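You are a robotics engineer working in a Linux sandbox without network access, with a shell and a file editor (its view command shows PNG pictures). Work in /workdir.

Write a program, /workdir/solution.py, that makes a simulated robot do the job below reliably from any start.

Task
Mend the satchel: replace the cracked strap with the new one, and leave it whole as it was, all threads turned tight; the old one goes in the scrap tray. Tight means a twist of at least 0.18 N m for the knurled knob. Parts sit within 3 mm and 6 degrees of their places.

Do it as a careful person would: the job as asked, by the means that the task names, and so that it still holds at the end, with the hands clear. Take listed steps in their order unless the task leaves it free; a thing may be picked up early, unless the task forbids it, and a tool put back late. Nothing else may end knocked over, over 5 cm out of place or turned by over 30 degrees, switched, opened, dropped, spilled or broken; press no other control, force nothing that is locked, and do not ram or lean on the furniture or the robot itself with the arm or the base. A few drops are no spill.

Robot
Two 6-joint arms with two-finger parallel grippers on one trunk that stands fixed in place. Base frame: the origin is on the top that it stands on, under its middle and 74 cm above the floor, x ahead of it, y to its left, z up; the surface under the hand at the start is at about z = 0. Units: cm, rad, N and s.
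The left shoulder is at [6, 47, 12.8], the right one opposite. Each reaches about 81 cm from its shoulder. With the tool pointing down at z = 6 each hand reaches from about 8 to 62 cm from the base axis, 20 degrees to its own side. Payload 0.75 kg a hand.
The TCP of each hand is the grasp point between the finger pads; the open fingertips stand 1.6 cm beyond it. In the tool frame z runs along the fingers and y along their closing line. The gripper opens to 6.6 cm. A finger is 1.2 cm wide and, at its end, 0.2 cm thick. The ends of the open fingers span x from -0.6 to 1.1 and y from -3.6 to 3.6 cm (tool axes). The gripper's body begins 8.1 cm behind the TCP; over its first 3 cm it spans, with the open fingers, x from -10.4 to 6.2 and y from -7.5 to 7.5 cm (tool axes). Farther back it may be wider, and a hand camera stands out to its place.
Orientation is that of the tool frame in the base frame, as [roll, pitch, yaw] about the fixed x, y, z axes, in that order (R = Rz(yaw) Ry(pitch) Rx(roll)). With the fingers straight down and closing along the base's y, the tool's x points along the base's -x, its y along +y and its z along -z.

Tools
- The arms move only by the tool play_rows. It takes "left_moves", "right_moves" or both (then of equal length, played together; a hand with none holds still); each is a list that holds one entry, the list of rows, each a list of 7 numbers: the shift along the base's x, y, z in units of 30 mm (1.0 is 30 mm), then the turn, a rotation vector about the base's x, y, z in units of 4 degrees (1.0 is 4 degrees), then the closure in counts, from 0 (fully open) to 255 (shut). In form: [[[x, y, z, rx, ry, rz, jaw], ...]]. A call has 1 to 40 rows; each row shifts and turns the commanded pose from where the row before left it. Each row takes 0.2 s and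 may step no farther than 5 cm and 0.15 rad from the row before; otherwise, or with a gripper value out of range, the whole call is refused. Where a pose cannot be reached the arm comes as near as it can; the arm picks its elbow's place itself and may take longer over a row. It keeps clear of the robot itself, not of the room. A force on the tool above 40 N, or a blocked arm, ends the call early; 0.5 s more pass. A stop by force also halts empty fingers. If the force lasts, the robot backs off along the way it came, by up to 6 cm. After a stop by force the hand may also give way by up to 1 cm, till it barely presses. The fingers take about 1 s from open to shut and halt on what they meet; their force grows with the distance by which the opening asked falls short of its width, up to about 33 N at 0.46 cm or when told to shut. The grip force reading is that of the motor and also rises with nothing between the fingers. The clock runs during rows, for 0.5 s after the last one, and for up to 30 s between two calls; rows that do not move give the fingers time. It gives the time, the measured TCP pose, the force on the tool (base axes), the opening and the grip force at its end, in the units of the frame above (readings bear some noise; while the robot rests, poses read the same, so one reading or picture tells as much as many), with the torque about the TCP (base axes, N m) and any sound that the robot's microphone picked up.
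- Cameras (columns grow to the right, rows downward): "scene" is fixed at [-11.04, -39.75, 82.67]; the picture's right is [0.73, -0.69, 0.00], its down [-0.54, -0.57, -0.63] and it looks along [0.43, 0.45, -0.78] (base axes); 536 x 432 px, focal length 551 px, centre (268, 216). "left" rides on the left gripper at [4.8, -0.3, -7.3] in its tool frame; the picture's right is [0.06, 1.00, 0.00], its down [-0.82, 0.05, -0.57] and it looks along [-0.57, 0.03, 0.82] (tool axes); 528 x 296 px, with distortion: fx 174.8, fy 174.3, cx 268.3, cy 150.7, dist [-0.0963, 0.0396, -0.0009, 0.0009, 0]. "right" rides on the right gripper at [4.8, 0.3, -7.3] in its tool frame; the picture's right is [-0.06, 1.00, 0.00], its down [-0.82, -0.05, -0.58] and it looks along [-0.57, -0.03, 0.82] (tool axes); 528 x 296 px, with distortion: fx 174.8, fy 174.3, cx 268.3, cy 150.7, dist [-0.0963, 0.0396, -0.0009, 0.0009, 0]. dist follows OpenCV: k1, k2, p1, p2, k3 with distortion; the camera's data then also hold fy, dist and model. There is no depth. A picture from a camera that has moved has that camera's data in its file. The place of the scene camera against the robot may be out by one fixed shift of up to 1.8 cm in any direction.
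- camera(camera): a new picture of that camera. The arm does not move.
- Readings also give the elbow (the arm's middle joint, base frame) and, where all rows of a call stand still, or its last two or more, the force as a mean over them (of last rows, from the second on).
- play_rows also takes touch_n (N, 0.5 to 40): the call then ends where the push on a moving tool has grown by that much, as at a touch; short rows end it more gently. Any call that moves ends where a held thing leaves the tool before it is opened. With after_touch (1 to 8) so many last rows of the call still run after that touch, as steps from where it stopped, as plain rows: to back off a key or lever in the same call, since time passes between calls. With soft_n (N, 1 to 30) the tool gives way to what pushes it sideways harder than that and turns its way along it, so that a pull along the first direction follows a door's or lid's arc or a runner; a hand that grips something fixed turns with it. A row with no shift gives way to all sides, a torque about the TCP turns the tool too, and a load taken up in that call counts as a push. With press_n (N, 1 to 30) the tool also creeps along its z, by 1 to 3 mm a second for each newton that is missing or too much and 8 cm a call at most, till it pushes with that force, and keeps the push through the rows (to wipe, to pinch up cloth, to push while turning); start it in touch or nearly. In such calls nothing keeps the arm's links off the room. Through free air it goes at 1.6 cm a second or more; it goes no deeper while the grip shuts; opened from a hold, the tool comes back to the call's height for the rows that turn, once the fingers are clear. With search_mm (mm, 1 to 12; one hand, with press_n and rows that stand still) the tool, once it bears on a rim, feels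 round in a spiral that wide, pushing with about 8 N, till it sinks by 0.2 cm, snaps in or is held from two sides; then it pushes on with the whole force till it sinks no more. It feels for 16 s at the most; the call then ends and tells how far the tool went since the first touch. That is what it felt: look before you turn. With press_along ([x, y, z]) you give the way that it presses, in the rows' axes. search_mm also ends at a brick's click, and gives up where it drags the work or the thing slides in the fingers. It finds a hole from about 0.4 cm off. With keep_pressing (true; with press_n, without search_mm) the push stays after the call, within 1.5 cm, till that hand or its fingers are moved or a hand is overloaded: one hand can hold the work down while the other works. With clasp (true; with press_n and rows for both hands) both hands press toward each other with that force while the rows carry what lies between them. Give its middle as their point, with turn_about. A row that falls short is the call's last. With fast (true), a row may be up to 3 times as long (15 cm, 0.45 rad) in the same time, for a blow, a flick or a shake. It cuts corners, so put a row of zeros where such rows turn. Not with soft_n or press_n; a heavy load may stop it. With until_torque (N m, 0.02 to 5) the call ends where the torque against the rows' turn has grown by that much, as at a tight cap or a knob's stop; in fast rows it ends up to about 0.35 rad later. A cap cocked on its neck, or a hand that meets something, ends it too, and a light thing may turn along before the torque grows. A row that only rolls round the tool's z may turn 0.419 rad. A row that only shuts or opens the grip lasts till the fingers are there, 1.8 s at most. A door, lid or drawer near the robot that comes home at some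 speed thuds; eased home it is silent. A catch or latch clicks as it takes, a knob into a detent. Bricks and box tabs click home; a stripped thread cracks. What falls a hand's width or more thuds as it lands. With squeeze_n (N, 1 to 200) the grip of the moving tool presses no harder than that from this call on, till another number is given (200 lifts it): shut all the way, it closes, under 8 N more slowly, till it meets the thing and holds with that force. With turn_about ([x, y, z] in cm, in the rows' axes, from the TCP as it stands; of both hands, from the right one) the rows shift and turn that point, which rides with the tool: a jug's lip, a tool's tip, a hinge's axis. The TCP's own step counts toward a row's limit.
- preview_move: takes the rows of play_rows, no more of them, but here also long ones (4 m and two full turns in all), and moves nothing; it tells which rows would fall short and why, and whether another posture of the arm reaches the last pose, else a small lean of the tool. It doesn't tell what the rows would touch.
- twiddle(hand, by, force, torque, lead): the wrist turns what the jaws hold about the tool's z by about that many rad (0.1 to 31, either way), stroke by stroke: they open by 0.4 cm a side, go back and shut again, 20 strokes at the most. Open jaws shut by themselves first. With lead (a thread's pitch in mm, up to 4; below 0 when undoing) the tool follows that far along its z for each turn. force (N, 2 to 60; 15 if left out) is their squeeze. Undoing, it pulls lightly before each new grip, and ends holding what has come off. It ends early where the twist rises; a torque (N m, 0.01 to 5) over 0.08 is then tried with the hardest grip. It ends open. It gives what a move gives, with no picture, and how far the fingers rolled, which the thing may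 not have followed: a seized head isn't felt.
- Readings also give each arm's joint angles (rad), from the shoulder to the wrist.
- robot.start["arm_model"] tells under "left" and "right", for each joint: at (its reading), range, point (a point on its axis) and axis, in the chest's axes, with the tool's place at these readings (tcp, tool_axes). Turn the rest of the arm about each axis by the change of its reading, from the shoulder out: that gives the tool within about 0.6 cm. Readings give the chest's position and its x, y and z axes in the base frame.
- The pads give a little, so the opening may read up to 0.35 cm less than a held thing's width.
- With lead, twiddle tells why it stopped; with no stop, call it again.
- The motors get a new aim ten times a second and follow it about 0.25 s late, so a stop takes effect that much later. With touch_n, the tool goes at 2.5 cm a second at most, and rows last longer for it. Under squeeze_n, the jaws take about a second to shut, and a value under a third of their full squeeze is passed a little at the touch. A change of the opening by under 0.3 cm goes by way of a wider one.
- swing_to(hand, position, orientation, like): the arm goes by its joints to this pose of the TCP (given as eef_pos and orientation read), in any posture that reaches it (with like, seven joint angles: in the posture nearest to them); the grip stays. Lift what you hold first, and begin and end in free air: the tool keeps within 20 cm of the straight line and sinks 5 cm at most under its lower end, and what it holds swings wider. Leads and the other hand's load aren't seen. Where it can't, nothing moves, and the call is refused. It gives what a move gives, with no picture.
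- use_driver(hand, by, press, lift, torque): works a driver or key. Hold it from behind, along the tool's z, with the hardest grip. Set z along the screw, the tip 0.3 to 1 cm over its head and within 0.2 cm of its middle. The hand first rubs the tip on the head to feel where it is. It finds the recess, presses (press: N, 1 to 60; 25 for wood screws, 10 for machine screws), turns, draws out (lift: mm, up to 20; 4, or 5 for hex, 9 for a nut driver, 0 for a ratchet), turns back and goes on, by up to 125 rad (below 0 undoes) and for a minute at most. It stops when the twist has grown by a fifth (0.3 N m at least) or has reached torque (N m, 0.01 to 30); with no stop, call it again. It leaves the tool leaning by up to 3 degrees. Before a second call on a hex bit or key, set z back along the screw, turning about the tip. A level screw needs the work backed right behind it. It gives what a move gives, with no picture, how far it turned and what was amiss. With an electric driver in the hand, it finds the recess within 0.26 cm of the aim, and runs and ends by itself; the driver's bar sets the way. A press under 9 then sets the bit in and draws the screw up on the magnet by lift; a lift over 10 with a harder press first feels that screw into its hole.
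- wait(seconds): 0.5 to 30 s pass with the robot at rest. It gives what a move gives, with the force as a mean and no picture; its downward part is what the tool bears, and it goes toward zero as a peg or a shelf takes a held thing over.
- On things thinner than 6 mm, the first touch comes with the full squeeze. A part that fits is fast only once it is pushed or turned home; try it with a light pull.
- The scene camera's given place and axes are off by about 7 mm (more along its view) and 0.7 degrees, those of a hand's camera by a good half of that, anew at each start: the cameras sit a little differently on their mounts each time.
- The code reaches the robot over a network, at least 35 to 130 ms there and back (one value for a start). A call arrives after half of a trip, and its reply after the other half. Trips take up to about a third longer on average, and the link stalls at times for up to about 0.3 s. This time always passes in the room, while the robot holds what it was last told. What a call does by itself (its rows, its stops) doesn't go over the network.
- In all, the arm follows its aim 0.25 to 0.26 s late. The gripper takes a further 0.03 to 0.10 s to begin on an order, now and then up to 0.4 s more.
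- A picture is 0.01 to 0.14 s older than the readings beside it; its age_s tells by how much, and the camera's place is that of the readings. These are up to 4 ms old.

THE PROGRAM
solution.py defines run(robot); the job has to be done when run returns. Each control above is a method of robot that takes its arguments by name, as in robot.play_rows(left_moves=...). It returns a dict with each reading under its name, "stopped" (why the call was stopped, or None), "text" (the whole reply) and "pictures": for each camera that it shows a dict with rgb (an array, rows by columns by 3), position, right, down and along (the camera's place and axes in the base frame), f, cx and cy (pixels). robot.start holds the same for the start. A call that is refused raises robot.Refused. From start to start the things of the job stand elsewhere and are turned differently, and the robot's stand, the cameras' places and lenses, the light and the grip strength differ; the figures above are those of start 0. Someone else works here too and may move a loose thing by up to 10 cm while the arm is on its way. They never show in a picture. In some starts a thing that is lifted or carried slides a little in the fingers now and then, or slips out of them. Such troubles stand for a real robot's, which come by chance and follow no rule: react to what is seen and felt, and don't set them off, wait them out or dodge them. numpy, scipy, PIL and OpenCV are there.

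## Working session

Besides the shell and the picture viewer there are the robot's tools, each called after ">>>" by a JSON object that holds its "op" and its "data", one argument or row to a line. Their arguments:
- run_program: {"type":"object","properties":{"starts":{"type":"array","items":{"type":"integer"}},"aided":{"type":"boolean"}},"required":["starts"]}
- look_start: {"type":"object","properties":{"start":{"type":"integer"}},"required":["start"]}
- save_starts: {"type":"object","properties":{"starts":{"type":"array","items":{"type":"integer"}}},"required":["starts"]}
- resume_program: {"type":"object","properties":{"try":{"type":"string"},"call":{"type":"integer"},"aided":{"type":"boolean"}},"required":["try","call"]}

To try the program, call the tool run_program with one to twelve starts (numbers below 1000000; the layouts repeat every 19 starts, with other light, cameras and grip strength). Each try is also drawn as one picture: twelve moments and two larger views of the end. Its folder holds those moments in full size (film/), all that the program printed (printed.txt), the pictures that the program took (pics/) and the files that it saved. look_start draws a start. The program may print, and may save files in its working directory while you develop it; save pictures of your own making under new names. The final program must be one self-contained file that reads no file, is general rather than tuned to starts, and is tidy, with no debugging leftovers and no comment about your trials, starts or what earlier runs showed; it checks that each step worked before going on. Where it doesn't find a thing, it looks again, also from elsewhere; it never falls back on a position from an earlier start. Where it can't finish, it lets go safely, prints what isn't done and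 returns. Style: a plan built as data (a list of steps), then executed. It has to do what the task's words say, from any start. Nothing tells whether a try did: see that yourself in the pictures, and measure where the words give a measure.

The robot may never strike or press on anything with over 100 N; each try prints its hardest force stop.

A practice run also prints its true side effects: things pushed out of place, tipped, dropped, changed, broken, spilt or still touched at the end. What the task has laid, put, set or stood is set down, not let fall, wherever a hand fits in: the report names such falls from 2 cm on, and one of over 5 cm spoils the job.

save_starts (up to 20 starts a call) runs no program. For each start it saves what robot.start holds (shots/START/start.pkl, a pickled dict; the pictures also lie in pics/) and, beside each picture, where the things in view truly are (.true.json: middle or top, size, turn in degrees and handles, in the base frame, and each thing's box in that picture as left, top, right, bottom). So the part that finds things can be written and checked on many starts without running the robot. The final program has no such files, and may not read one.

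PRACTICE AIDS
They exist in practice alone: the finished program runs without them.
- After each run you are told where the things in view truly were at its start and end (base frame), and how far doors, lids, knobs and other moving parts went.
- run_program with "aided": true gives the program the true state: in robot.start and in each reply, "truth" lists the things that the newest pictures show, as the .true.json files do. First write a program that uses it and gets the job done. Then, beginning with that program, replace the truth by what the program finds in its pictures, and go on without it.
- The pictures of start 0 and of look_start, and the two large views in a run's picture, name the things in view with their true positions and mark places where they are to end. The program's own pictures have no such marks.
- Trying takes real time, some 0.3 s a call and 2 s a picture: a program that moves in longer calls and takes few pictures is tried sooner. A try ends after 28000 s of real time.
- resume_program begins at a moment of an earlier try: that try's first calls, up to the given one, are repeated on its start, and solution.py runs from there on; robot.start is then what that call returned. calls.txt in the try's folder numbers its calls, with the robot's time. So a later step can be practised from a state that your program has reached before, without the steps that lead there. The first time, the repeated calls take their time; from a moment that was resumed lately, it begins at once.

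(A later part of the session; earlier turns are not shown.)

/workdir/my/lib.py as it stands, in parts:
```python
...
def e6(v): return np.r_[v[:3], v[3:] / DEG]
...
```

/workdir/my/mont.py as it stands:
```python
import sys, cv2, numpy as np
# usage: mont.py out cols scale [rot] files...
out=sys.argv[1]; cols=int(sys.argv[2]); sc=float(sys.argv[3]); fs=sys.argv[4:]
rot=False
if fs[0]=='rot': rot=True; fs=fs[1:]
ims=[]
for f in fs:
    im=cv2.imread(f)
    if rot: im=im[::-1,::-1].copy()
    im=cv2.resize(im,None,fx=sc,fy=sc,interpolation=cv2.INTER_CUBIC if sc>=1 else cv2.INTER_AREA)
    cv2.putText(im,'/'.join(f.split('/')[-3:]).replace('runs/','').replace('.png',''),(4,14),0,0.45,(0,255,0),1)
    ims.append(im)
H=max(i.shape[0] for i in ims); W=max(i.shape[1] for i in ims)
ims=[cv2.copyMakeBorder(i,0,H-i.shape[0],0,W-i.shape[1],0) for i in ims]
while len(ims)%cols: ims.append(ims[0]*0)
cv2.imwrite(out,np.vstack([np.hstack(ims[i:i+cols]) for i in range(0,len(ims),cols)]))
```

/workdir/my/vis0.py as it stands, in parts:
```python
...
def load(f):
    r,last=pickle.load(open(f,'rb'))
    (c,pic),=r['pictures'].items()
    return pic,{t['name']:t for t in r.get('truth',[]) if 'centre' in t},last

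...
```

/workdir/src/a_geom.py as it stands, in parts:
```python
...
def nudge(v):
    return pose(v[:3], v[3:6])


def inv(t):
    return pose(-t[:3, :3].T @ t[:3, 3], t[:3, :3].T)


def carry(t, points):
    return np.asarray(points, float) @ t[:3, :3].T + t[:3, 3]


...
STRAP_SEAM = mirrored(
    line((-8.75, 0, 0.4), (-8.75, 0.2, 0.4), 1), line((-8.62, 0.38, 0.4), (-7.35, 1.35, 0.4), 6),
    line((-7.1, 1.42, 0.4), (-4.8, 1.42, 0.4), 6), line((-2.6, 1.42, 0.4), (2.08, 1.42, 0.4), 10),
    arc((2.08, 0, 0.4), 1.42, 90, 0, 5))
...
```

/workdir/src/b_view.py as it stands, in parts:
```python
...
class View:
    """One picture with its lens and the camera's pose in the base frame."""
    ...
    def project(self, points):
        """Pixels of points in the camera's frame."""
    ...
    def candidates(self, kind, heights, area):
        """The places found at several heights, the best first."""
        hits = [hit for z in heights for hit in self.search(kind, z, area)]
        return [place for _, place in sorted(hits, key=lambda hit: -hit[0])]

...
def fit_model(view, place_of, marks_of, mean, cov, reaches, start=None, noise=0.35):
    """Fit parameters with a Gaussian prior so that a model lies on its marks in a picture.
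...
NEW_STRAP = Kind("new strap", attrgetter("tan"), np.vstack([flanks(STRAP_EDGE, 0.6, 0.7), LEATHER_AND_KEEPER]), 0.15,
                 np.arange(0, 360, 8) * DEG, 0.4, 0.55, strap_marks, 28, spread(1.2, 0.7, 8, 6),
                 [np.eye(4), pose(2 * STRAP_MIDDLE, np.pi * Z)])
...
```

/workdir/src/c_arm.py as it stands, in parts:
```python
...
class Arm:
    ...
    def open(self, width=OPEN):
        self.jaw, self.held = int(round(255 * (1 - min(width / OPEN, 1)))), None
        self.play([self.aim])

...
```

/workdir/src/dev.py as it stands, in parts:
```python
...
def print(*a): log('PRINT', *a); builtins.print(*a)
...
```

```bash
cd /workdir/runs && for s in 0 5 38 42; do echo "--- $s"; awk '/===== unscrew/{f=1} /===== take off/{f=0} f' 027_start$s/log.txt | grep -v "fit True\|search\|settle" | cut -c1-170 | tail -22; done
```

```text
--- 0
 118.3  grip (2.5, 20) r in satch [  -0.01    0.06    2.43    0.04   -0.05 -108.61] F [-2.  -2.8  0.8] tw -0.01 w 2.5 18.8
 126.9  roll_to -2.95 r in satch [   0.05    0.05    2.5     0.35    0.32 -131.52] F [-1.4 -2.1 -0.7] tw -0.06 w 2.5
 135.2  PIC p12 knur ([32.8, -0.4, 7.5], -163.0, 0)
 142.7  grip (2.5, 20) r in satch [  -0.      0.02    2.2     0.35    0.31 -108.6 ] F [0.2 0.1 0.3] tw -0.02 w 2.5 18.5
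 151.3  roll_to -2.95 r in satch [  -0.     -0.01    2.3     0.2     0.24 -131.41] F [ 0.5 -1.5  0.2] tw -0.08 w 2.5
 159.7  PIC p13 leat ([35.8, -0.4, 3.6], -89.0, 0) knur ([32.8, -0.4, 7.6], 174.0, 0) crac ([30.1, -0.4, 6.6], -89.0, 0)
 171.1  grip (2.5, 20) r in satch [  -0.     -0.08    2.27   -0.16   -0.22 -108.67] F [-1.4 -2.6 -0.4] tw 0.00 w 2.49 18.5
 179.7  roll_to -2.95 r in satch [  -0.05   -0.06    2.35   -0.11   -0.16 -131.13] F [-0.7 -1.6  1. ] tw -0.08 w 2.49
 188.1  PIC p14 leat ([35.7, -0.4, 3.6], -89.0, 0) knur ([32.7, -0.4, 7.7], 151.0, 0)
 197.5  grip (2.5, 20) r in satch [   0.03    0.06    2.42    0.02   -0.06 -108.69] F [0.5 1.4 0.6] tw 0.00 w 2.48 18.9
 206.1  roll_to -2.95 r in satch [  -0.     -0.06    2.52   -0.31   -0.29 -131.22] F [-1.3 -2.2  0.1] tw -0.03 w 2.48
 214.4  PIC p15 leat ([35.7, -0.5, 3.6], -89.0, 0) knur ([32.7, -0.5, 7.8], 128.0, 0) crac ([30.1, -0.5, 6.6], -89.0, 0)
 231.9  grip (2.5, 20) r in satch [   0.01   -0.03    2.59   -0.11   -0.25 -108.74] F [-2.3 -3.  -0.1] tw 0.05 w 2.5 19.6
 240.5  roll_to -2.95 r in satch [   0.02    0.01    2.64    0.03   -0.18 -131.55] F [0.1 0.8 0.1] tw -0.01 w 2.5
 241.7  rise 0.45 0.73 r in satch [   0.03    0.02    3.37   -0.13   -0.26 -131.31] F [-1.1 -1.8 -1.9] tw 0.01 w 2.5
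 241.7  ===== set the knob aside call 108
 243.0  rise 0.5 0.55 r in satch [   0.05    0.02    3.92   -0.2    -0.31 -131.33] F [-0.5 -0.3 -2.2] tw 0.02 w 2.5
 257.1  PIC p16 knur ([32.5, -3.5, 8.5], -123.0, 0)
 265.6  sink True 0.21/1 0.56/1 0.62/-0 0.78/0 0.98/3 0.98/8 r in satch [ 2.49 -6.05  1.61 -0.13  0.08 -0.06] F [-1.  -1.6  7.6] tw -0.02 w 2.5
 269.4  rise 3 2.96 r in satch [ 2.45 -6.13  4.58 -0.58  0.36  0.01] F [ 0.8 -0.2 -1.5] tw 0.03 w 3.7
 270.6  PIC p17 knur ([35.2, -6.5, 6.8], -123.0, 0)
 270.6  locate knob [17, 16] [ 0.08  0.15  0.    0.   -0.   -0.  ]
--- 5
 104.4  grip (2.5, 20) r in satch [  -0.01    0.06    2.19    0.29   -0.07 -106.96] F [-0.6  0.2 -0.1] tw 0.01 w 2.5 18.0
 113.0  roll_to -2.95 r in satch [   0.04    0.13    2.23    0.61    0.3  -129.52] F [2.  2.3 0. ] tw -0.06 w 2.48
 121.3  PIC p12 knur ([26.7, -1.4, 7.5], -157.0, 0)
 134.5  grip (2.5, 20) r in satch [   0.04    0.06    2.19   -0.12    0.24 -107.03] F [ 0.1  1.6 -0.6] tw 0.03 w 2.5 18.4
 143.1  roll_to -2.95 r in satch [   0.07    0.04    2.27    0.11    0.32 -129.74] F [-0.2 -0.4  0.4] tw -0.08 w 2.5
 151.4  PIC p13 knur ([26.7, -1.4, 7.6], 179.0, 0)
 158.8  grip (2.5, 20) r in satch [   0.02    0.02    2.43   -0.14   -0.01 -107.07] F [0.8 1.3 1.4] tw -0.01 w 2.51 18.9
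 167.4  roll_to -2.95 r in satch [   0.03    0.      2.52   -0.22    0.14 -129.63] F [-1.1  0.9  0.6] tw -0.04 w 2.51
 175.8  PIC p14 knur ([26.7, -1.4, 7.7], 156.0, 0)
 187.2  grip (2.5, 20) r in satch [   0.01    0.      2.41   -0.11    0.23 -107.17] F [ 0.8  1.4 -0.8] tw -0.02 w 2.5 18.2
 195.8  roll_to -2.95 r in satch [   0.01   -0.04    2.5    -0.26    0.1  -129.86] F [-0.2  0.6  0.3] tw -0.04 w 2.5
 204.1  PIC p15 leat ([29.7, -1.3, 3.6], -86.0, 0) knur ([26.7, -1.5, 7.8], 133.0, 0) crac ([24.1, -1.7, 6.6], -86.0, 0)
 219.7  grip (2.5, 20) r in satch [  -0.02   -0.03    2.5     0.26   -0.19 -106.93] F [ 0.5 -0.1  0.5] tw 0.07 w 2.5 19.0
 228.2  roll_to -2.95 r in satch [  -0.03   -0.01    2.64    0.25   -0.05 -129.58] F [ 0.3  1.9 -1. ] tw -0.05 w 2.5
 229.4  rise 0.45 0.18 r in satch [  -0.     -0.04    2.81    0.16   -0.36 -129.42] F [-1.5 -0.5 -2.2] tw 0.02 w 2.5
 229.4  ===== set the knob aside call 101
 231.0  rise 0.77 0.6 r in satch [  -0.01   -0.09    3.42   -0.03   -0.63 -129.39] F [ 0.   0.2 -2.6] tw 0.07 w 2.5
 245.0  PIC p16 knur ([26.8, -4.4, 8.7], -120.0, 0)
 254.3  sink True 0.26/1 0.54/1 0.66/0 0.90/0 1.06/0 1.26/6 1.27/8 r in satch [ 2.46 -5.97  1.46 -0.09 -0.02  0.26] F [ 0.7 -2.1  8.1] tw 0.04 w 2.5
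 258.0  rise 3 2.84 r in satch [ 2.42 -6.    4.34 -0.12  0.01  0.22] F [ 0.2  0.1 -0.8] tw -0.00 w 3.7
 259.2  PIC p17 knur ([29.6, -7.3, 6.8], -120.0, 0)
 259.2  locate knob [15, 16] [-0.05  0.09 -0.   -0.    0.   -0.  ]
--- 38
 104.6  grip (2.5, 20) r in satch [   0.     -0.09    2.26   -0.38   -0.26 -108.63] F [-1.9 -3.   0.6] tw -0.02 w 2.52 18.6
 113.2  roll_to -2.95 r in satch [  -0.07   -0.08    2.34   -0.33   -0.47 -131.33] F [-2.1 -3.1  1.4] tw -0.04 w 2.52
 121.5  PIC p12 leat ([35.7, -0.3, 3.6], -89.0, 0) knur ([32.8, -0.4, 7.5], -159.0, 0) crac ([30.1, -0.4, 6.6], -89.0, 0)
 140.7  grip (2.5, 20) r in satch [  -0.03   -0.13    2.09   -0.25   -0.19 -108.73] F [-0.6 -1.1 -0.2] tw 0.02 w 2.52 18.3
 149.2  roll_to -2.95 r in satch [  -0.1    -0.15    2.19   -0.44   -0.26 -131.06] F [ 0.1 -1.3  3. ] tw -0.05 w 2.49
 157.5  PIC p13 leat ([35.7, -0.4, 3.6], -89.0, 0) knur ([32.7, -0.4, 7.6], 177.0, 0) crac ([30.1, -0.5, 6.6], -89.0, 0)
 170.7  grip (2.5, 20) r in satch [   0.01    0.01    2.47    0.08    0.08 -108.78] F [ 1.3  1.8 -0.3] tw -0.01 w 2.52 18.7
 179.3  roll_to -2.95 r in satch [   0.      0.01    2.55    0.12    0.26 -131.23] F [0.9 1.5 2.7] tw -0.06 w 2.52
 187.8  PIC p14 knur ([32.7, -0.4, 7.7], 154.0, 0) crac ([30.1, -0.4, 6.6], -89.0, 0)
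 195.2  grip (2.5, 20) r in satch [  -0.01   -0.09    2.43   -0.35   -0.29 -108.63] F [-0.5 -0.3  0.5] tw -0.00 w 2.52 18.7
 203.8  roll_to -2.95 r in satch [  -0.06   -0.08    2.51   -0.16   -0.43 -131.62] F [-1.8 -3.8 -0.9] tw -0.10 w 2.49
 212.0  PIC p15 knur ([32.7, -0.4, 7.8], 130.0, 0) crac ([30.0, -0.5, 6.6], -89.0, 0)
 225.5  grip (2.5, 20) r in satch [   0.04    0.02    2.58    0.11    0.01 -108.71] F [ 2.   1.8 -0.5] tw 0.01 w 2.52 18.7
 234.1  roll_to -2.95 r in satch [   0.01    0.      2.73    0.16    0.06 -131.18] F [ 0.1  0.6 -0.4] tw -0.06 w 2.52
 235.2  rise 0.45 0.61 r in satch [   0.1     0.11    3.34    0.57    0.31 -131.08] F [ 2.6  5.4 -0.6] tw 0.02 w 2.52
 235.2  ===== set the knob aside call 106
 236.6  rise 0.5 0.59 r in satch [   0.11    0.08    3.93    0.46    0.24 -131.07] F [ 0.  -0.9 -2.1] tw -0.01 w 2.52
 250.6  PIC p16 leat ([35.6, -0.4, 3.6], -89.0, 0) knur ([32.5, -3.4, 8.3], -121.0, 0)
 259.7  sink True 0.20/0 0.24/1 0.40/0 0.64/0 0.80/-0 1.00/-0 1.14/5 r in satch [ 2.45 -6.03  1.62  0.21 -0.16  0.12] F [0.2 0.2 4.7] tw 0.05 w 2.52
 263.3  rise 3 2.9 r in satch [ 2.46 -6.02  4.52  0.05 -0.08  0.08] F [ 0.7 -0.4 -1. ] tw 0.03 w 3.71
 264.5  PIC p17 knur ([35.1, -6.5, 6.8], -121.0, 0)
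 264.5  locate knob [21, 21] [ 0.21 -0.05  0.    0.   -0.   -0.  ]
--- 42
 115.1  PIC p12 leat ([26.9, -4.8, 3.6], -74.0, 0) knur ([24.0, -5.6, 7.5], -142.0, 0) crac ([21.5, -6.3, 6.6], -74.0, 0)
 122.9  grip (2.5, 20) r in satch [   0.02    0.01    2.33    0.25    0.1  -119.24] F [0.4 1.5 0.1] tw 0.06 w 2.54 18.8
 131.4  roll_to -2.95 r in satch [   0.03   -0.02    2.4     0.12    0.35 -141.74] F [-0.9  0.5  0.4] tw -0.06 w 2.51
 139.3  PIC p13 knur ([24.0, -5.6, 7.6], -164.0, 0)
 150.9  grip (2.5, 20) r in satch [   0.03   -0.      2.39   -0.01   -0.06 -119.07] F [1.3 0.8 0.1] tw 0.01 w 2.51 18.0
 159.5  roll_to -2.95 r in satch [   0.04    0.01    2.47    0.01   -0.03 -141.84] F [ 0.3  0.6 -0.7] tw -0.09 w 2.48
 167.3  PIC p14 knur ([24.0, -5.6, 7.7], 173.0, 0)
 177.2  grip (2.5, 20) r in satch [   0.01   -0.      2.46   -0.06   -0.08 -119.11] F [ 0.4  0.4 -0.4] tw -0.02 w 2.54 19.0
 185.8  roll_to -2.95 r in satch [   0.02    0.01    2.58    0.07   -0.09 -141.71] F [ 0.6 -1.5  0.3] tw -0.06 w 2.51
 193.7  PIC p15 knur ([24.0, -5.6, 7.8], 151.0, 0)
 203.6  grip (2.5, 20) r in satch [   0.07    0.02    2.47   -0.13   -0.07 -119.  ] F [0.  0.4 0.1] tw 0.05 w 2.48 18.5
 212.1  roll_to -2.95 r in satch [   0.07   -0.02    2.57   -0.26   -0.28 -141.77] F [0.9 0.2 0.1] tw -0.05 w 2.48
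 213.3  rise 0.45 0.41 r in satch [   0.06   -0.07    2.98   -0.75   -0.59 -141.63] F [ 0.1 -0.3 -2.6] tw -0.01 w 2.48
 213.3  ===== set the knob aside call 94
 214.6  rise 0.6 0.48 r in satch [   0.04   -0.12    3.45   -0.92   -0.77 -141.59] F [ 0.   0.2 -1.7] tw -0.01 w 2.48
 228.0  PIC p16 knur ([24.8, -8.4, 8.8], -90.0, 0)
 237.1  sink True 0.27/1 0.45/1 0.67/1 0.83/1 1.03/1 1.21/5 1.22/10 r in satch [ 2.48 -6.06  1.48  0.05 -0.13 -0.09] F [-0.3 -1.2 10.1] tw -0.02 w 2.48
 240.8  rise 3 2.87 r in satch [ 2.47 -6.05  4.36  0.03  0.03 -0.15] F [-0.4  0.8 -1.7] tw 0.01 w 3.7
 242.0  PIC p17 knur ([28.1, -10.7, 6.8], -90.0, 0)
 242.0  locate knob [14, 14] None
 242.0  locate knob [14, 15] None
 242.0  locate knob [16, 16] [-0.05 -0.02 -0.01  0.01 -0.    0.  ]
```

```bash
cd /workdir/runs && awk '/===== pick up the new strap/{f=1} /===== pick up the knob/{f=0} f' 027_start0/log.txt | cut -c1-220; echo; awk '/===== take off/{f=1} /===== pick up the new/{f=0} f' 027_start38/log.txt | cut -c1-220
```

```text
 337.8  ===== pick up the new strap call 173
 340.8  PIC p25
 340.8  search new strap 0.5 [(0.66, 37.2, 6.8, 72.0), (0.64, 27.2, -12.4, 0.0), (0.61, 19.2, -5.6, 96.0)]
 340.8  search new strap 6.0 [(0.58, 32.4, -2.0, -96.0), (0.56, 26.4, -15.6, -8.0)]
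 344.1  PIC p26
 344.1  search new strap 0.5 []
 344.1  fit False [10, 8, 7, 14] place [ 22.  -12.4   0.5   0.    0.  180. ] r in new s [ -3.17  -0.06  11.62   0.41   0.42 179.97] F [-1.3 -2.3 -0.6] tw 0.04 w 6.6
 349.9  PIC p27
 349.9  search new strap 0.5 [(0.95, 19.4, -9.8, -80.0)]
 349.9  fit True [26, 26, 31, 26, 31, 29, 18, 17] place [ 19.58  -9.99  -0.09  -1.56  -1.09 -82.09] r in new s [ -1.98   0.22  12.17   2.4   -0.57 177.49] F [-0.5 -2.4  0.2] tw 0.01 w 6.6
 362.9  PIC p28
 362.9  search new strap -0.088975743611591 [(0.94, 19.8, -10.2, -80.0)]
 362.9  fit True [32, 33, 34, 30, 33, 33, 34, 33] place [18.83 -5.22 -0.25 -2.88 -6.67 98.02] r in new s [ -2.51  -1.05   8.26   3.25  -9.53 179.49] F [ 0.5 -0.8  0.9] tw 0.03 w 6.6
 376.1  PIC p29
 376.1  fit True [36] place [18.85 -5.23 -0.04  1.07 -1.72 98.57] r in new s [-3.54  0.46  4.05 -5.47  0.15 -0.38] F [ 1.   1.9 -0.9] tw -0.03 w 4.41
 380.2  settle 2 [ 4 10 15] [ 2 7 14] [ 0.16  0.2  -0.2 ]
 389.1  sink True 0.26/0 0.49/1 0.69/1 0.92/1 0.97/3 1.13/2 1.37/2 1.43/1 1.63/6 r in new s [-3.39  0.31  2.11  0.29 -0.29  0.05] F [-2.  -1.4  5.7] tw -0.07 w 4.37
 392.0  TROUBLE the fingers shut at 0.0 cm, not at 3.5 cm
 392.0  PRINT Could not pick up the new strap: the fingers shut at 0.0 cm, not at 3.5 cm.
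 394.0  rise 9.47 9.42 r in new s [-3.15  0.19 11.58  0.28  0.07  0.01] F [-0.1  0.  -1.2] tw -0.01 w 0.0
 396.4  ===== pick up the new strap call 204
 402.0  PIC p30 new ([19.6, -6.8, 0.6], -167.0, 0)
 402.0  search new strap 0.5 [(0.7, 27.6, -12.4, -8.0), (0.68, 20.4, -9.6, -80.0)]
 402.0  search new strap 6.0 [(0.59, 26.4, -15.6, -8.0), (0.55, 32.8, -1.2, -96.0)]
 405.3  PIC p31
 405.3  search new strap 0.5 []
 405.3  fit False [12, 12, 16, 13] place [ 22.45 -11.68   0.5    0.     0.   172.  ] r in new s [  -3.42    0.     11.54    0.27   -0.12 -179.91] F [-0.9 -1.9 -0.3] tw 0.06 w 6.6
 410.9  PIC p32
 410.9  search new strap 0.5 [(0.93, 20.2, -9.8, -80.0)]
 410.9  fit True [40, 36, 26, 23, 33, 26, 26, 25] place [ 20.28  -9.49   0.02  -0.07  -1.88 -77.66] r in new s [-1.59  0.44 12.14 -1.    1.77 -2.59] F [-0.3 -2.2 -0.3] tw 0.05 w 6.6
 412.6  PIC p33
 412.6  search new strap 0.019365767915105636 [(0.92, 20.5, -10.1, -80.0), (0.57, 26.1, -12.9, -40.0)]
 412.6  fit True [49, 49, 32, 29, 32, 49, 34, 32] place [ 20.32  -9.49   0.11   5.69  -5.56 -77.64] r in new s [-1.82  1.    7.92 -7.16  0.75 -0.2 ] F [ 0.4 -0.2  0.7] tw -0.03 w 6.6
 416.0  PIC p34
 416.0  fit True [47] place [ 20.33  -9.55   0.04   3.33  -4.22 -77.5 ] r in new s [-3.52 -0.24  4.83  2.23  0.48 -0.02] F [-0.2 -0.2  1.1] tw 0.03 w 4.41
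 418.1  settle 1 [ 0 -4 -7] [ 0.06 -0.    0.18]
 427.0  sink False 0.12/2 0.32/1 0.54/1 0.64/1 0.85/1 1.03/0 1.24/1 1.48/2 1.59/3 r in new s [-3.54 -0.03  1.94  0.05  0.2   0.13] F [-1.6  1.1  2.6] tw -0.00 w 4.39
 429.1  grip (3.5,) r in new s [-3.64  0.01  1.94  0.16  0.49  0.11] F [ 0.5  0.5 -0.8] tw -0.07 w 3.66 19.0
 431.1  rise 1.8 1.7 r in new s [-3.61  0.13  3.63 -0.01  0.36  0.23] F [-0.4 -0.8 -2.7] tw -0.03 w 3.64
 431.1  ===== fit the new strap call 229
 438.7  PIC p35 new ([31.0, -0.1, 11.7], -89.0, 5)
 438.7  search satchel 5.995066681729875 [(0.6, 33.4, -0.9, 0.0)]
 438.7  fit True [94, 94, 94, 94] place [32.91 -0.78  6.   -0.02  0.01  0.35] r in satch [-2.57  0.41  6.91  0.05  0.26 -0.01] F [-1.3 -2.4 -0.3] tw -0.03 w 3.64
 440.2  PIC p36 new ([29.8, -0.6, 8.9], -89.0, 5)
 440.2  fit True [96] place [32.91 -0.78  6.   -0.02  0.02  0.32] r in satch [-3.76 -0.08  4.12 -0.27  0.17  0.04] F [ 3.2  4.  -0.6] tw 0.04 w 3.64
 440.2  locate new strap [54, 42] [-0.12 -0.04  0.08 -2.15 -0.07  0.02]
 441.6  PIC p37 new ([30.0, -0.5, 8.2], -89.0, 3)
 441.6  fit True [100] place [32.91 -0.78  6.   -0.02  0.02  0.39] r in satch [-3.59 -0.01  3.44  1.64  0.3   0.06] F [ 1.4  4.6 -0.8] tw -0.03 w 3.64
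 441.6  locate new strap [54, 42] [ 0.   -0.    0.02 -2.14 -0.01  0.04]
 447.7  settle 3 [ 2 -4 -13] [ 3 -4 -11] [ 4 0 -5] [-0.04  0.01 -0.04]
 456.6  sink True 0.17/1 0.28/0 0.57/-0 0.72/1 0.94/1 1.09/0 1.42/0 1.45/2 1.54/7 r in satch [-3.55 -0.06  1.76  4.41  0.01  0.1 ] F [ 1.2 -0.9  6.6] tw -0.03 w 3.64
 460.3  rise 2.5 2.35 r in satch [-3.48  0.    4.13  4.3  -0.1  -0.02] F [ 0.6  0.5 -1.2] tw 0.04 w 5.05
 461.6  PIC p38 new ([30.0, -0.6, 6.6], -89.0, 0)
 461.6  fit True [108] place [32.91 -0.8   6.   -0.02  0.02  0.4 ] r in satch [-2.98  0.01  4.98 -0.07 -0.15  0.06] F [-2.1 -4.6 -1. ] tw 0.02 w 5.05
 461.6  locate new strap [54, 54] [-0.08 -0.03 -0.04  0.17 -1.35 -0.01]

 269.6  ===== take off the cracked strap call 126
 274.4  PIC p18
 274.4  search satchel 5.996963457388571 [(0.54, 32.7, -1.2, 0.0)]
 274.4  fit True [102, 102, 102, 101] place [32.45 -0.32  5.99  0.01  0.03  0.37] l in satch [-1.87  0.04 12.16 -0.18 -0.57 -0.4 ] F [-1.8  5.1 -1.8] tw -0.04 w 6.61
 276.3  PIC p19
 276.3  search satchel 5.994664545577543 [(0.61, 32.4, -0.3, 0.0)]
 276.3  fit True [96, 96, 96, 96] place [32.42 -0.29  5.99  0.02  0.03  0.3 ] l in satch [-1.96 -0.05  6.04  0.04 -0.07 -0.09] F [ 3.1 -5.8  1.4] tw 0.01 w 6.61
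 276.3  PIC p20
 276.3  fit True [96] place [32.42 -0.31  5.99  0.03  0.03  0.29] l in satch [-1.96 -0.04  6.05 -0.02 -0.08 -0.1 ] F [ 3.1 -5.8  1.4] tw 0.01 w 6.61
 278.9  PIC p21
 278.9  fit True [100] place [32.43 -0.29  5.99  0.03  0.04  0.17] l in satch [-3.5  -0.1   4.54  0.37  0.04  0.03] F [ 3.2 -4.8  0.5] tw -0.02 w 4.41
 283.0  settle 2 [ -1  2 -22] [ -5  3 -11] [-0.02 -0.07  0.02]
 291.6  sink False 0.18/0 0.20/1 0.34/2 0.56/1 0.77/2 0.98/1 1.23/1 1.58/1 1.67/1 l in satch [-3.64 -0.04  1.82  0.09 -0.05 -0.06] F [ 0.9 -0.6  1.1] tw -0.05 w 4.41
 293.5  grip (3.5,) l in satch [-3.66 -0.03  1.82  0.09 -0.05 -0.1 ] F [ 0.3 -0.7  3.2] tw 0.02 w 3.6 18.1
 296.3  STOPPED stopped in row 7 (left hand): the held thing left the tool; the commanded pose is now the measured one w 0.2 F [ 0.2 -0.7  0.4] 
 296.3  TROUBLE stopped in row 7 (left hand): the held thing left the tool; the commanded pose is now the measured one
 296.3  PRINT Could not take off the cracked strap: stopped in row 7 (left hand): the held thing left the tool; the commanded pose is now the measured one.
 298.2  rise 2 3.06 l in satch [-3.44 -0.42  6.74 -1.13 -0.65 -0.07] F [ 0.5  0.8 -2.1] tw -0.01 w 0.0
 300.6  ===== take off the cracked strap call 151
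 304.3  PIC p22
 304.3  search cracked strap 0.5 [(0.75, 26.8, -5.2, 176.0)]
 304.3  search cracked strap 6.0 []
 310.4  PIC p23
 310.4  search cracked strap 0.5 []
 310.4  search cracked strap 6.0 []
 315.7  PIC p24
 315.7  search cracked strap 0.5 [(0.74, 28.0, -1.6, -176.0)]
 315.7  search cracked strap 6.0 [(0.95, 32.4, -0.4, 0.0)]
 318.6  PIC p25
 318.6  search cracked strap 6.0 [(0.94, 32.6, -0.2, 0.0)]
 318.6  fit True [48, 48, 39, 39, 48, 48, 39, 39] place [32.46 -0.43  6.5   0.54  6.97  0.21] l in crack [-3.35  0.26 10.63 -0.4  -6.89 -0.08] F [-3.2  5.4 -2.5] tw 0.05 w 6.58
 320.5  PIC p26
 320.5  search cracked strap 6.503292452476157 [(0.9, 32.7, -0.2, 0.0)]
 320.5  fit True [44, 44, 35, 35, 44, 45, 35, 35] place [32.54 -0.36  6.27 -0.55  5.66  0.62] l in crack [-2.78 -0.12  8.12  0.49 -5.83 -0.14] F [ 2.7 -4.8  1. ] tw -0.05 w 6.58
 323.9  PIC p27
 323.9  fit True [51] place [32.53 -0.34  6.23 -0.45  4.74  0.48] l in crack [-3.46 -0.07  4.77 -0.18  0.74 -0.05] F [-0.2 -0.9  1.2] tw 0.00 w 4.38
 331.9  settle 4 [ -9 10 -42] [ 2 -9 8] [ 4 -9 38] [ -6 -6 -10] [-0.15  0.32 -0.04]
 340.5  sink False 0.29/0 0.53/2 0.62/1 0.85/1 0.91/1 1.11/2 1.22/1 1.56/1 1.78/1 l in crack [-3.55  0.07  1.72  0.12  0.44 -0.02] F [ 1.1 -1.3  1.2] tw 0.04 w 4.38
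 342.4  grip (3.5,) l in crack [-3.57  0.14  1.67  0.34  0.48 -0.03] F [-0.6  0.2  0.6] tw -0.01 w 3.6 18.5
 344.4  rise 1.8 1.6 l in crack [-3.69  0.17  3.26  0.75  0.64 -0.21] F [ 0.1  1.1 -2.4] tw -0.04 w 3.6
 344.4  ===== lay the cracked strap in the scrap tray call 180
 349.5  PIC p28 crac ([29.7, 22.6, 10.2], -17.0, 3)
 349.5  search scrap tray -0.8580384290896007 [(0.51, 29.5, 23.3, -18.0)]
 349.5  fit True [35, 35, 35, 35] place [ 29.07  23.09  -0.31   0.88  -0.21 -17.46] l in scrap [ 0.07 -0.62 11.79 -0.64  0.74 90.32] F [ 2.3 -1.5 -0.5] tw -0.04 w 3.6
 355.4  PIC p29 crac ([29.5, 22.4, 7.6], -107.0, 3)
 355.4  locate cracked strap [46, 46] [-0.09  0.   -0.55  0.36 -3.61 -0.34]
 363.6  sink True 0.23/0 0.39/-0 0.57/2 0.70/2 0.96/2 1.00/7 l in scrap [-0.59 -0.03  2.87 -0.6   3.45  0.44] F [-0.4  0.6  7.2] tw -0.01 w 3.6
 367.2  rise 3 3.01 l in scrap [-0.59  0.    5.88 -0.7   3.43  0.3 ] F [-0.3  0.5 -1.4] tw 0.03 w 4.81
 368.9  PIC p30 crac ([29.9, 22.4, 1.0], -106.0, 0)
 368.9  fit True [50] place [ 29.06  23.08  -0.31   0.81  -0.02 -17.38] l in scrap [-2.99 -0.14 12.16 -0.13 -0.24  0.05] F [ 0.8  0.4 -0.9] tw -0.05 w 4.81
 368.9  locate cracked strap [52, 52] [ 0.5  -0.12 -0.5  -4.78 -3.39  0.01]
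```

```bash
cd /workdir && python my/mont.py /tmp/m.png 2 1.4 runs/027_start0/p25.png runs/027_start0/p27.png runs/027_start0/p28.png runs/027_start0/p29.png runs/027_start0/p32.png runs/027_start0/p33.png; grep -n "new (" runs/027_start0/log.txt | head -3 | cut -c1-200; cat my/lib.py
```

```text
2:   4.6  PIC p01 leat ([35.8, -0.3, 3.6], -89.0, 0) new ([19.0, -7.1, 0.6], -171.0, 0) knur ([32.8, -0.3, 7.2], -89.0, 0) crac ([30.2, -0.4, 6.6], -89.0, 0) rest ([31.0, -28.0, 0.9], -90.0, 0) scra (
118: 402.0  PIC p30 new ([19.6, -6.8, 0.6], -167.0, 0)
137: 438.7  PIC p35 new ([31.0, -0.1, 11.7], -89.0, 5)
import sys; sys.path.insert(0,'/workdir/my')
exec(open('/workdir/src/a_geom.py').read()); exec(open('/workdir/src/b_view.py').read()); exec(open('/workdir/src/c_arm.py').read())
import pickle, json, glob
import vis0
from vis0 import rect, draw, sheet
np.set_printoptions(suppress=True, precision=2, linewidth=170)
def e6(v): return np.r_[v[:3], v[3:] / DEG]
def gain(im): return np.clip((im/255.)**0.6*290,0,255).astype(np.uint8)
def grid(im,u0,v1,res):
    im=np.ascontiguousarray(im)
    for u in np.arange(-10,6): 
        x=int((u-u0)/res); cv2.line(im,(x,0),(x,14),(0,255,0),1); cv2.putText(im,str(u),(x+2,24),0,0.45,(0,255,0))
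        for v in range(-2,3): cv2.circle(im,(x,int((v1-v)/res)),1,(0,255,0),-1)
    return im
```

View /tmp/m.png

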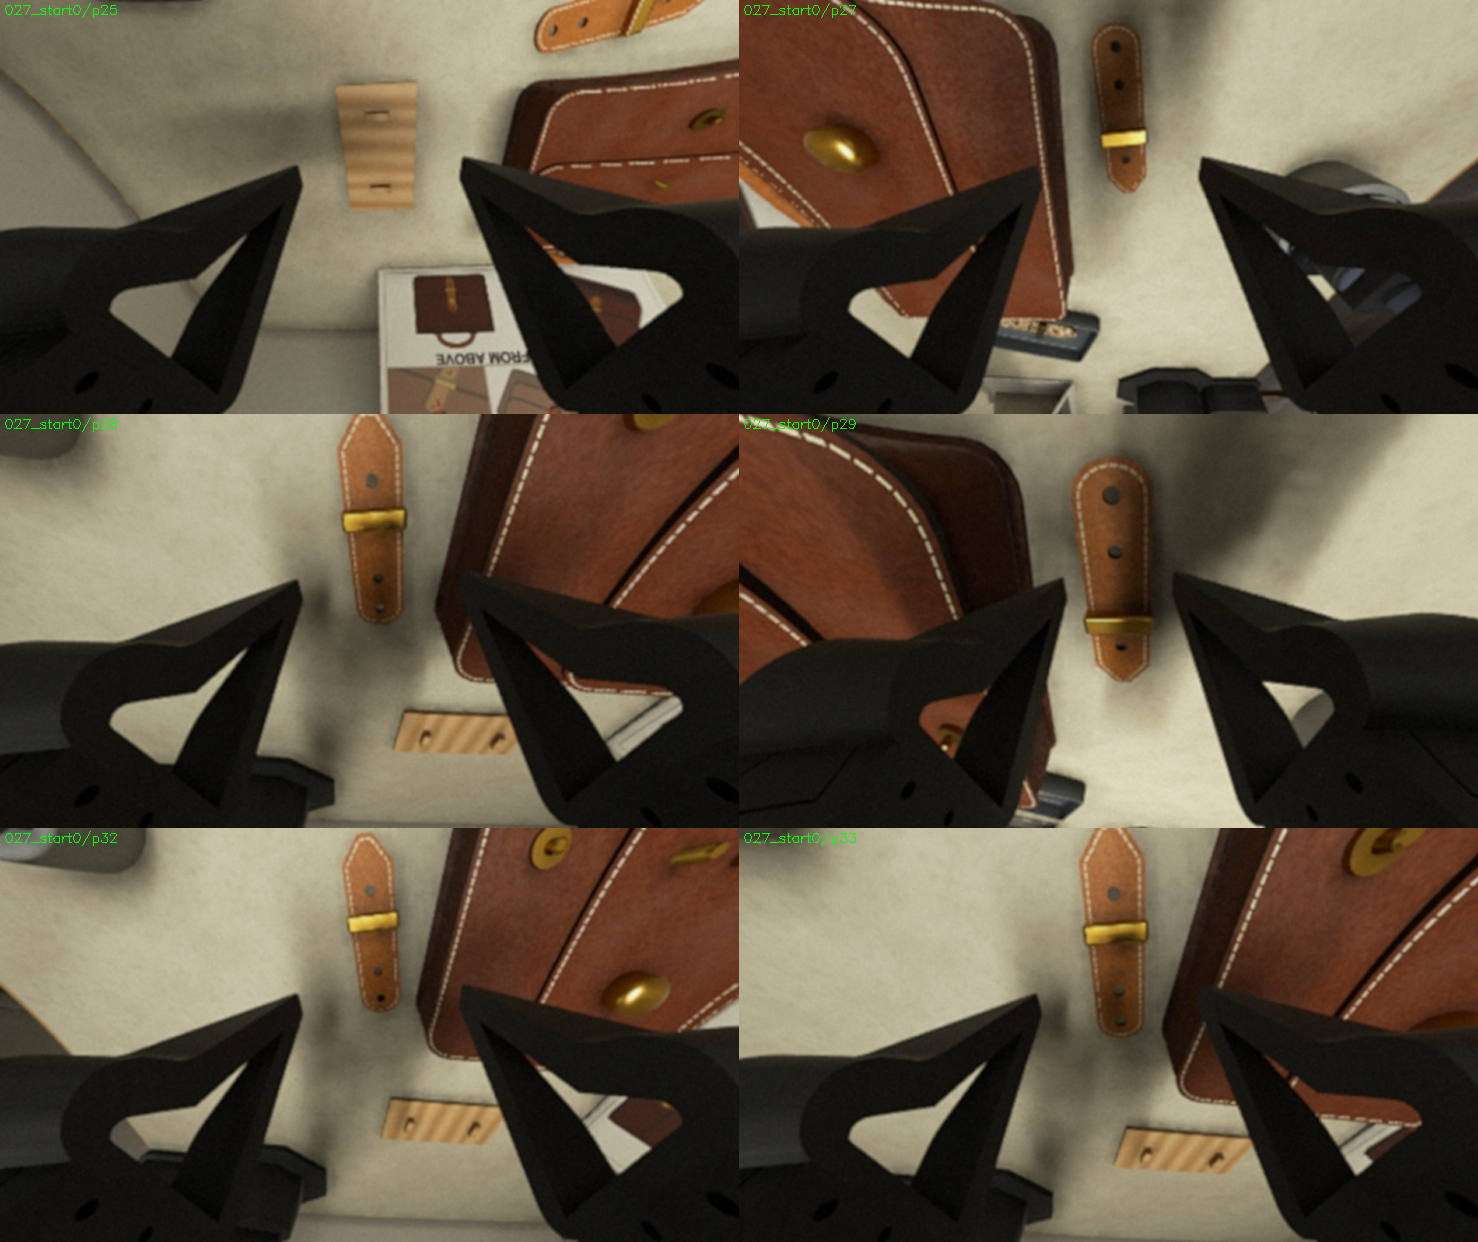

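```bash
cd /workdir && cat my/vis0.py | head -60; cat > my/tw1.py <<'EOF'
from lib import *
ims=[]
for n in sys.argv[2:]:
    d=pickle.load(open(f'/workdir/runs/{sys.argv[1]}/{n}.pkl','rb'))
    v=View(d['pic']); v.pose=d['cam']
    x,y,z=d['place'][:3,3]
    c=v.candidates(NEW_STRAP,[z],((x-7,x+7),(y-7,y+7)))[:1]
    for g in c:
      for tw in NEW_STRAP.twins:
        base=inv(v.pose)@g@tw
        for reaches in [(8,5,3,3),(18,12,8,5,3,3)]:
            p,_,m=fit_model(v,lambda w: base@nudge(w),NEW_STRAP.marks,np.zeros(6),np.diag(NEW_STRAP.sd**2),reaches)
            print(n,len(m),e6(p))
            im=cv2.resize(d['pic']['rgb'],None,fx=3,fy=3,interpolation=cv2.INTER_CUBIC)
            for q in v.project(carry(base@nudge(p),STRAP_SEAM[:,:3])): cv2.circle(im,tuple(int(t) for t in (q+0.5)*3),2,(0,0,255),-1)
            for q in m[:,3:5]: cv2.circle(im,tuple(int(t) for t in (q+0.5)*3),2,(0,255,0),-1)
            ims.append(im[:520,650:950])
rows=[np.hstack(ims[i:i+4]) for i in range(0,len(ims),4)]
cv2.imwrite('/tmp/m.png',np.vstack(rows)[...,::-1])
EOF
cd my && python tw1.py 027_start0 p27 p28 p33
```

```text
import numpy as np, cv2, pickle, json
from scipy.spatial.transform import Rotation as Rot
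def T_of(p,R):
    T=np.eye(4); T[:3,:3]=R; T[:3,3]=p; return T
def Rz(a): return Rot.from_euler('z',a,degrees=True).as_matrix()
def camT(pic):
    R=np.array([pic['right'],pic['down'],pic['along']]).T
    u,_,v=np.linalg.svd(R)
    return T_of(pic['position'],u@v)
def proj(pic,P):
    x=P[...,0]/P[...,2]; y=P[...,1]/P[...,2]
    k1,k2,p1,p2,k3=pic.get('dist',[0]*5)
    r2=x*x+y*y; d=1+k1*r2+k2*r2*r2+k3*r2**3
    xd=x*d+2*p1*x*y+p2*(r2+2*x*x); yd=y*d+p1*(r2+2*y*y)+2*p2*x*y
    return np.stack([pic['f']*xd+pic['cx']-0.5,pic.get('fy',pic['f'])*yd+pic['cy']-0.5],-1)
def ap(T,P): return P@T[:3,:3].T+T[:3,3]
def rect(pic,Tco,u0,u1,v0,v1,res,z=0):
    U,V=np.meshgrid(np.arange(u0,u1,res),np.arange(v1,v0,-res))
    P=ap(Tco,np.stack([U,V,U*0+z],-1))
    q=proj(pic,P).astype(np.float32); q[P[...,2]<0.5]=-10
    return cv2.remap(pic['rgb'],q[...,0],q[...,1],cv2.INTER_CUBIC)
def load(f):
    r,last=pickle.load(open(f,'rb'))
    (c,pic),=r['pictures'].items()
    return pic,{t['name']:t for t in r.get('truth',[]) if 'centre' in t},last

def delta(x):
    return T_of(x[:3],Rot.from_rotvec(x[3:]).as_matrix())
def seg(a,b,n):
    t=(np.arange(n)+.5)/n
    a=np.array(a,float);b=np.array(b,float)
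    return a+(b-a)*t[:,None], np.tile((b-a)/np.linalg.norm(b-a),(n,1))
def arc(c,r,a0,a1,n):
    a=np.radians(a0+(a1-a0)*(np.arange(n)+.5)/n); s=np.sign(a1-a0)
    return np.array(c)+r*np.stack([np.cos(a),np.sin(a),0*a],1), s*np.stack([-np.sin(a),np.cos(a),0*a],1)
SP0=np.array([-2.55,8.0,12.75,2.8,-9.02,12.65,2.0,-0.34])
def stitches(sp=SP0):
    ff,fr,fw,r1,bf,bw,r2,bz=sp
    parts=[]
    for s in (1,-1):
        parts+=[seg((ff,s*2.3,0),(ff,s*(fw-r1),0),14),arc((ff+r1,s*(fw-r1),0),r1,180,180-90*s,7),seg((ff+r1,s*fw,0),(fr-.3,s*fw,0),13),seg((fr,s*(fw-.3),0),(fr,0,0),18),
                seg((bf,s*1.5,bz),(bf,s*(bw-r2),bz),16),arc((bf+r2,s*(bw-r2),bz),r2,180,180-90*s,6),seg((bf+r2,s*bw,bz),(-2.2,s*bw,bz),8)]
    return np.vstack([p[0] for p in parts]),np.vstack([p[1] for p in parts])
def samp(img,q):
    sh=q.shape[:-1]
    q=q.reshape(sh[0],-1,2).astype(np.float32)
    o=cv2.remap(img,q[...,0],q[...,1],cv2.INTER_LINEAR,borderMode=cv2.BORDER_REPLICATE)
    return o.reshape(sh+img.shape[2:])
def ridges(pic,Tco,P,D,reach):
    rgb=pic['rgb'].astype(np.float32); H,W=rgb.shape[:2]
    g=np.log(rgb[...,1]+rgb[...,2]+20)
    C=ap(Tco,P); q=proj(pic,C); t=proj(pic,ap(Tco,P+0.02*D))-q
    t/=np.linalg.norm(t,axis=1,keepdims=True); n=np.stack([-t[:,1],t[:,0]],1)
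    ok=(C[:,2]>2)&(np.hypot(C[:,0],C[:,1])<1.95*C[:,2])&(q[:,0]>3)&(q[:,0]<W-4)&(q[:,1]>3)&(q[:,1]<H-4)
    w=6
    s=np.arange(-2*reach-w,2*reach+w+1)*0.5
    pts=q[:,None,None]+s[None,:,None,None]*n[:,None,None]+np.arange(-3,4)[None,None,:,None]*t[:,None,None]
    pr=samp(g,pts).mean(2)
    r=pr[:,w:-w]-np.maximum(pr[:,:-2*w],pr[:,2*w:])
    r2=pr[:,w:-w]-0.5*(pr[:,:-2*w]+pr[:,2*w:])
p27 31 [ 0.14  0.05 -0.62 -0.5  -2.17 -1.87]
p27 29 [ 0.14  0.05 -0.65 -0.32 -1.19 -1.8 ]
p27 19 [-0.07 -0.22 -0.67 -0.94 -0.1  -1.76]
p27 25 [-0.47 -0.18 -0.6   2.03 -1.16 -1.64]
p28 33 [-0.7  -0.23  0.03  2.41 -1.17 -1.74]
p28 33 [-0.64 -0.23  0.03  2.87 -1.09 -1.74]
p28 34 [-0.04  0.06  0.17 -8.72  0.98 -1.7 ]
p28 33 [-0.06  0.06  0.15 -8.33  0.98 -1.72]
p33 32 [-0.39 -0.05 -0.17  2.31  0.8   2.21]
p33 41 [-0.64 -0.05 -0.04  5.91 -0.09  2.23]
p33 34 [ 0.15  0.21  0.13 -9.33 -0.38  2.21]
p33 32 [ 0.31  0.24 -0.06 -4.71 -1.88  2.22]
```

View /tmp/m.png

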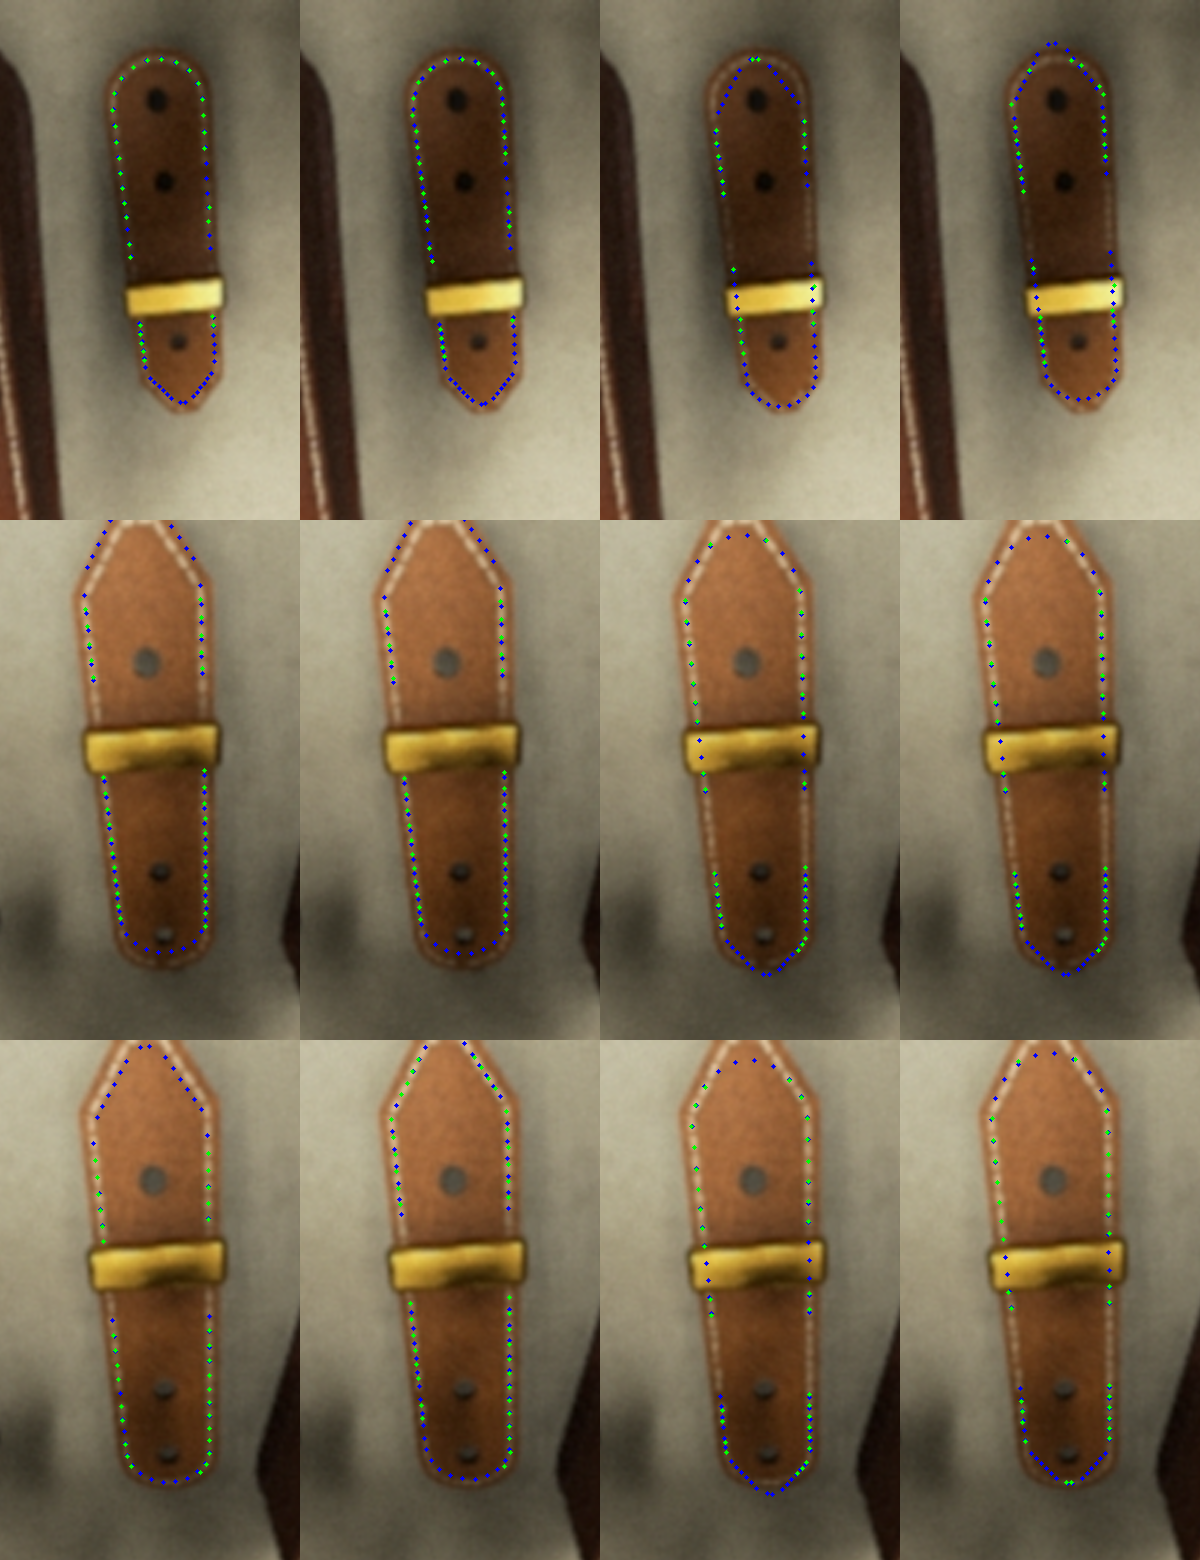

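```bash
cd /workdir && ls runs | tr '\n' ' '; cat > my/tw2.py <<'EOF'
from lib import *
import os
L=[]
for f in sorted(glob.glob('/workdir/runs/*/p*.pkl')):
    try: d=pickle.load(open(f,'rb'))
    except Exception: continue
    if isinstance(d,dict) and d.get('kind') in ('new strap','cracked strap') and 'held' in d: L.append((f[14:],d['kind'],d['held'] is None, (inv(d['place'])@d['tool'])[:3,3]))
for l in L: print(*l)
EOF
cd my && python tw2.py
```

```text
002_start1 003_start0 004_start5 005_start14 005_start16 005_start5 008_start14 008_start16 008_start5 009_start5 010_start5 011_start5 012_start5 013_start5 014_start0 014_start14 014_start16 014_start5 015_start14 016_start14 017_start14 018_start14 019_start14 020_start19 020_start20 020_start21 020_start22 020_start23 020_start24 020_start25 020_start26 020_start27 020_start28 020_start29 020_start30 021_start31 021_start32 021_start33 021_start34 021_start35 021_start36 021_start37 022_start14 023_start14 024_start14 025_start14 026_start14 026_start5 027_start0 027_start38 027_start42 027_start5 023_start14/p23.pkl new strap False [-2.09 -0.04 11.49]
023_start14/p24.pkl new strap False [-1.83  0.17  8.07]
023_start14/p25.pkl new strap False [-3.53  0.02  4.56]
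026_start14/p23.pkl new strap True [-2.07 -0.07 11.53]
026_start14/p24.pkl new strap True [-1.78  0.36  8.07]
026_start14/p25.pkl new strap True [-3.49 -0.04  4.51]
026_start5/p26.pkl new strap True [-1.96 -0.06 11.57]
026_start5/p27.pkl new strap True [-1.83  0.18  8.09]
026_start5/p28.pkl new strap True [-3.54 -0.16  4.57]
027_start0/p26.pkl new strap True [-2.03  0.06 11.62]
027_start0/p27.pkl new strap True [-1.98 -0.04 11.5 ]
027_start0/p28.pkl new strap True [-1.77  0.03  8.12]
027_start0/p29.pkl new strap True [-3.7   0.    4.35]
027_start0/p30.pkl new strap True [-22.92  -2.8   19.71]
027_start0/p31.pkl new strap True [-1.78 -0.   11.54]
027_start0/p32.pkl new strap True [-2.02  0.   11.59]
027_start0/p33.pkl new strap True [-1.72  0.18  8.1 ]
027_start0/p34.pkl new strap True [-3.51 -0.05  4.71]
027_start38/p25.pkl cracked strap True [-1.95  0.12 11.48]
027_start38/p26.pkl cracked strap True [-2.9   0.07  7.83]
027_start38/p27.pkl cracked strap True [-3.55 -0.04  4.64]
027_start38/p32.pkl new strap True [-2.03  0.04 11.57]
027_start38/p33.pkl new strap True [-1.53 -0.05  8.16]
027_start38/p34.pkl new strap True [-3.6  -0.04  4.63]
027_start42/p26.pkl new strap True [-2.08  0.04 11.53]
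027_start42/p27.pkl new strap True [-1.93 -0.    8.18]
027_start42/p28.pkl new strap True [-3.6  -0.11  4.66]
027_start5/p26.pkl new strap True [-1.96  0.   11.5 ]
027_start5/p27.pkl new strap True [-1.78 -0.75  8.05]
027_start5/p28.pkl new strap True [-3.48 -0.19  4.63]
```

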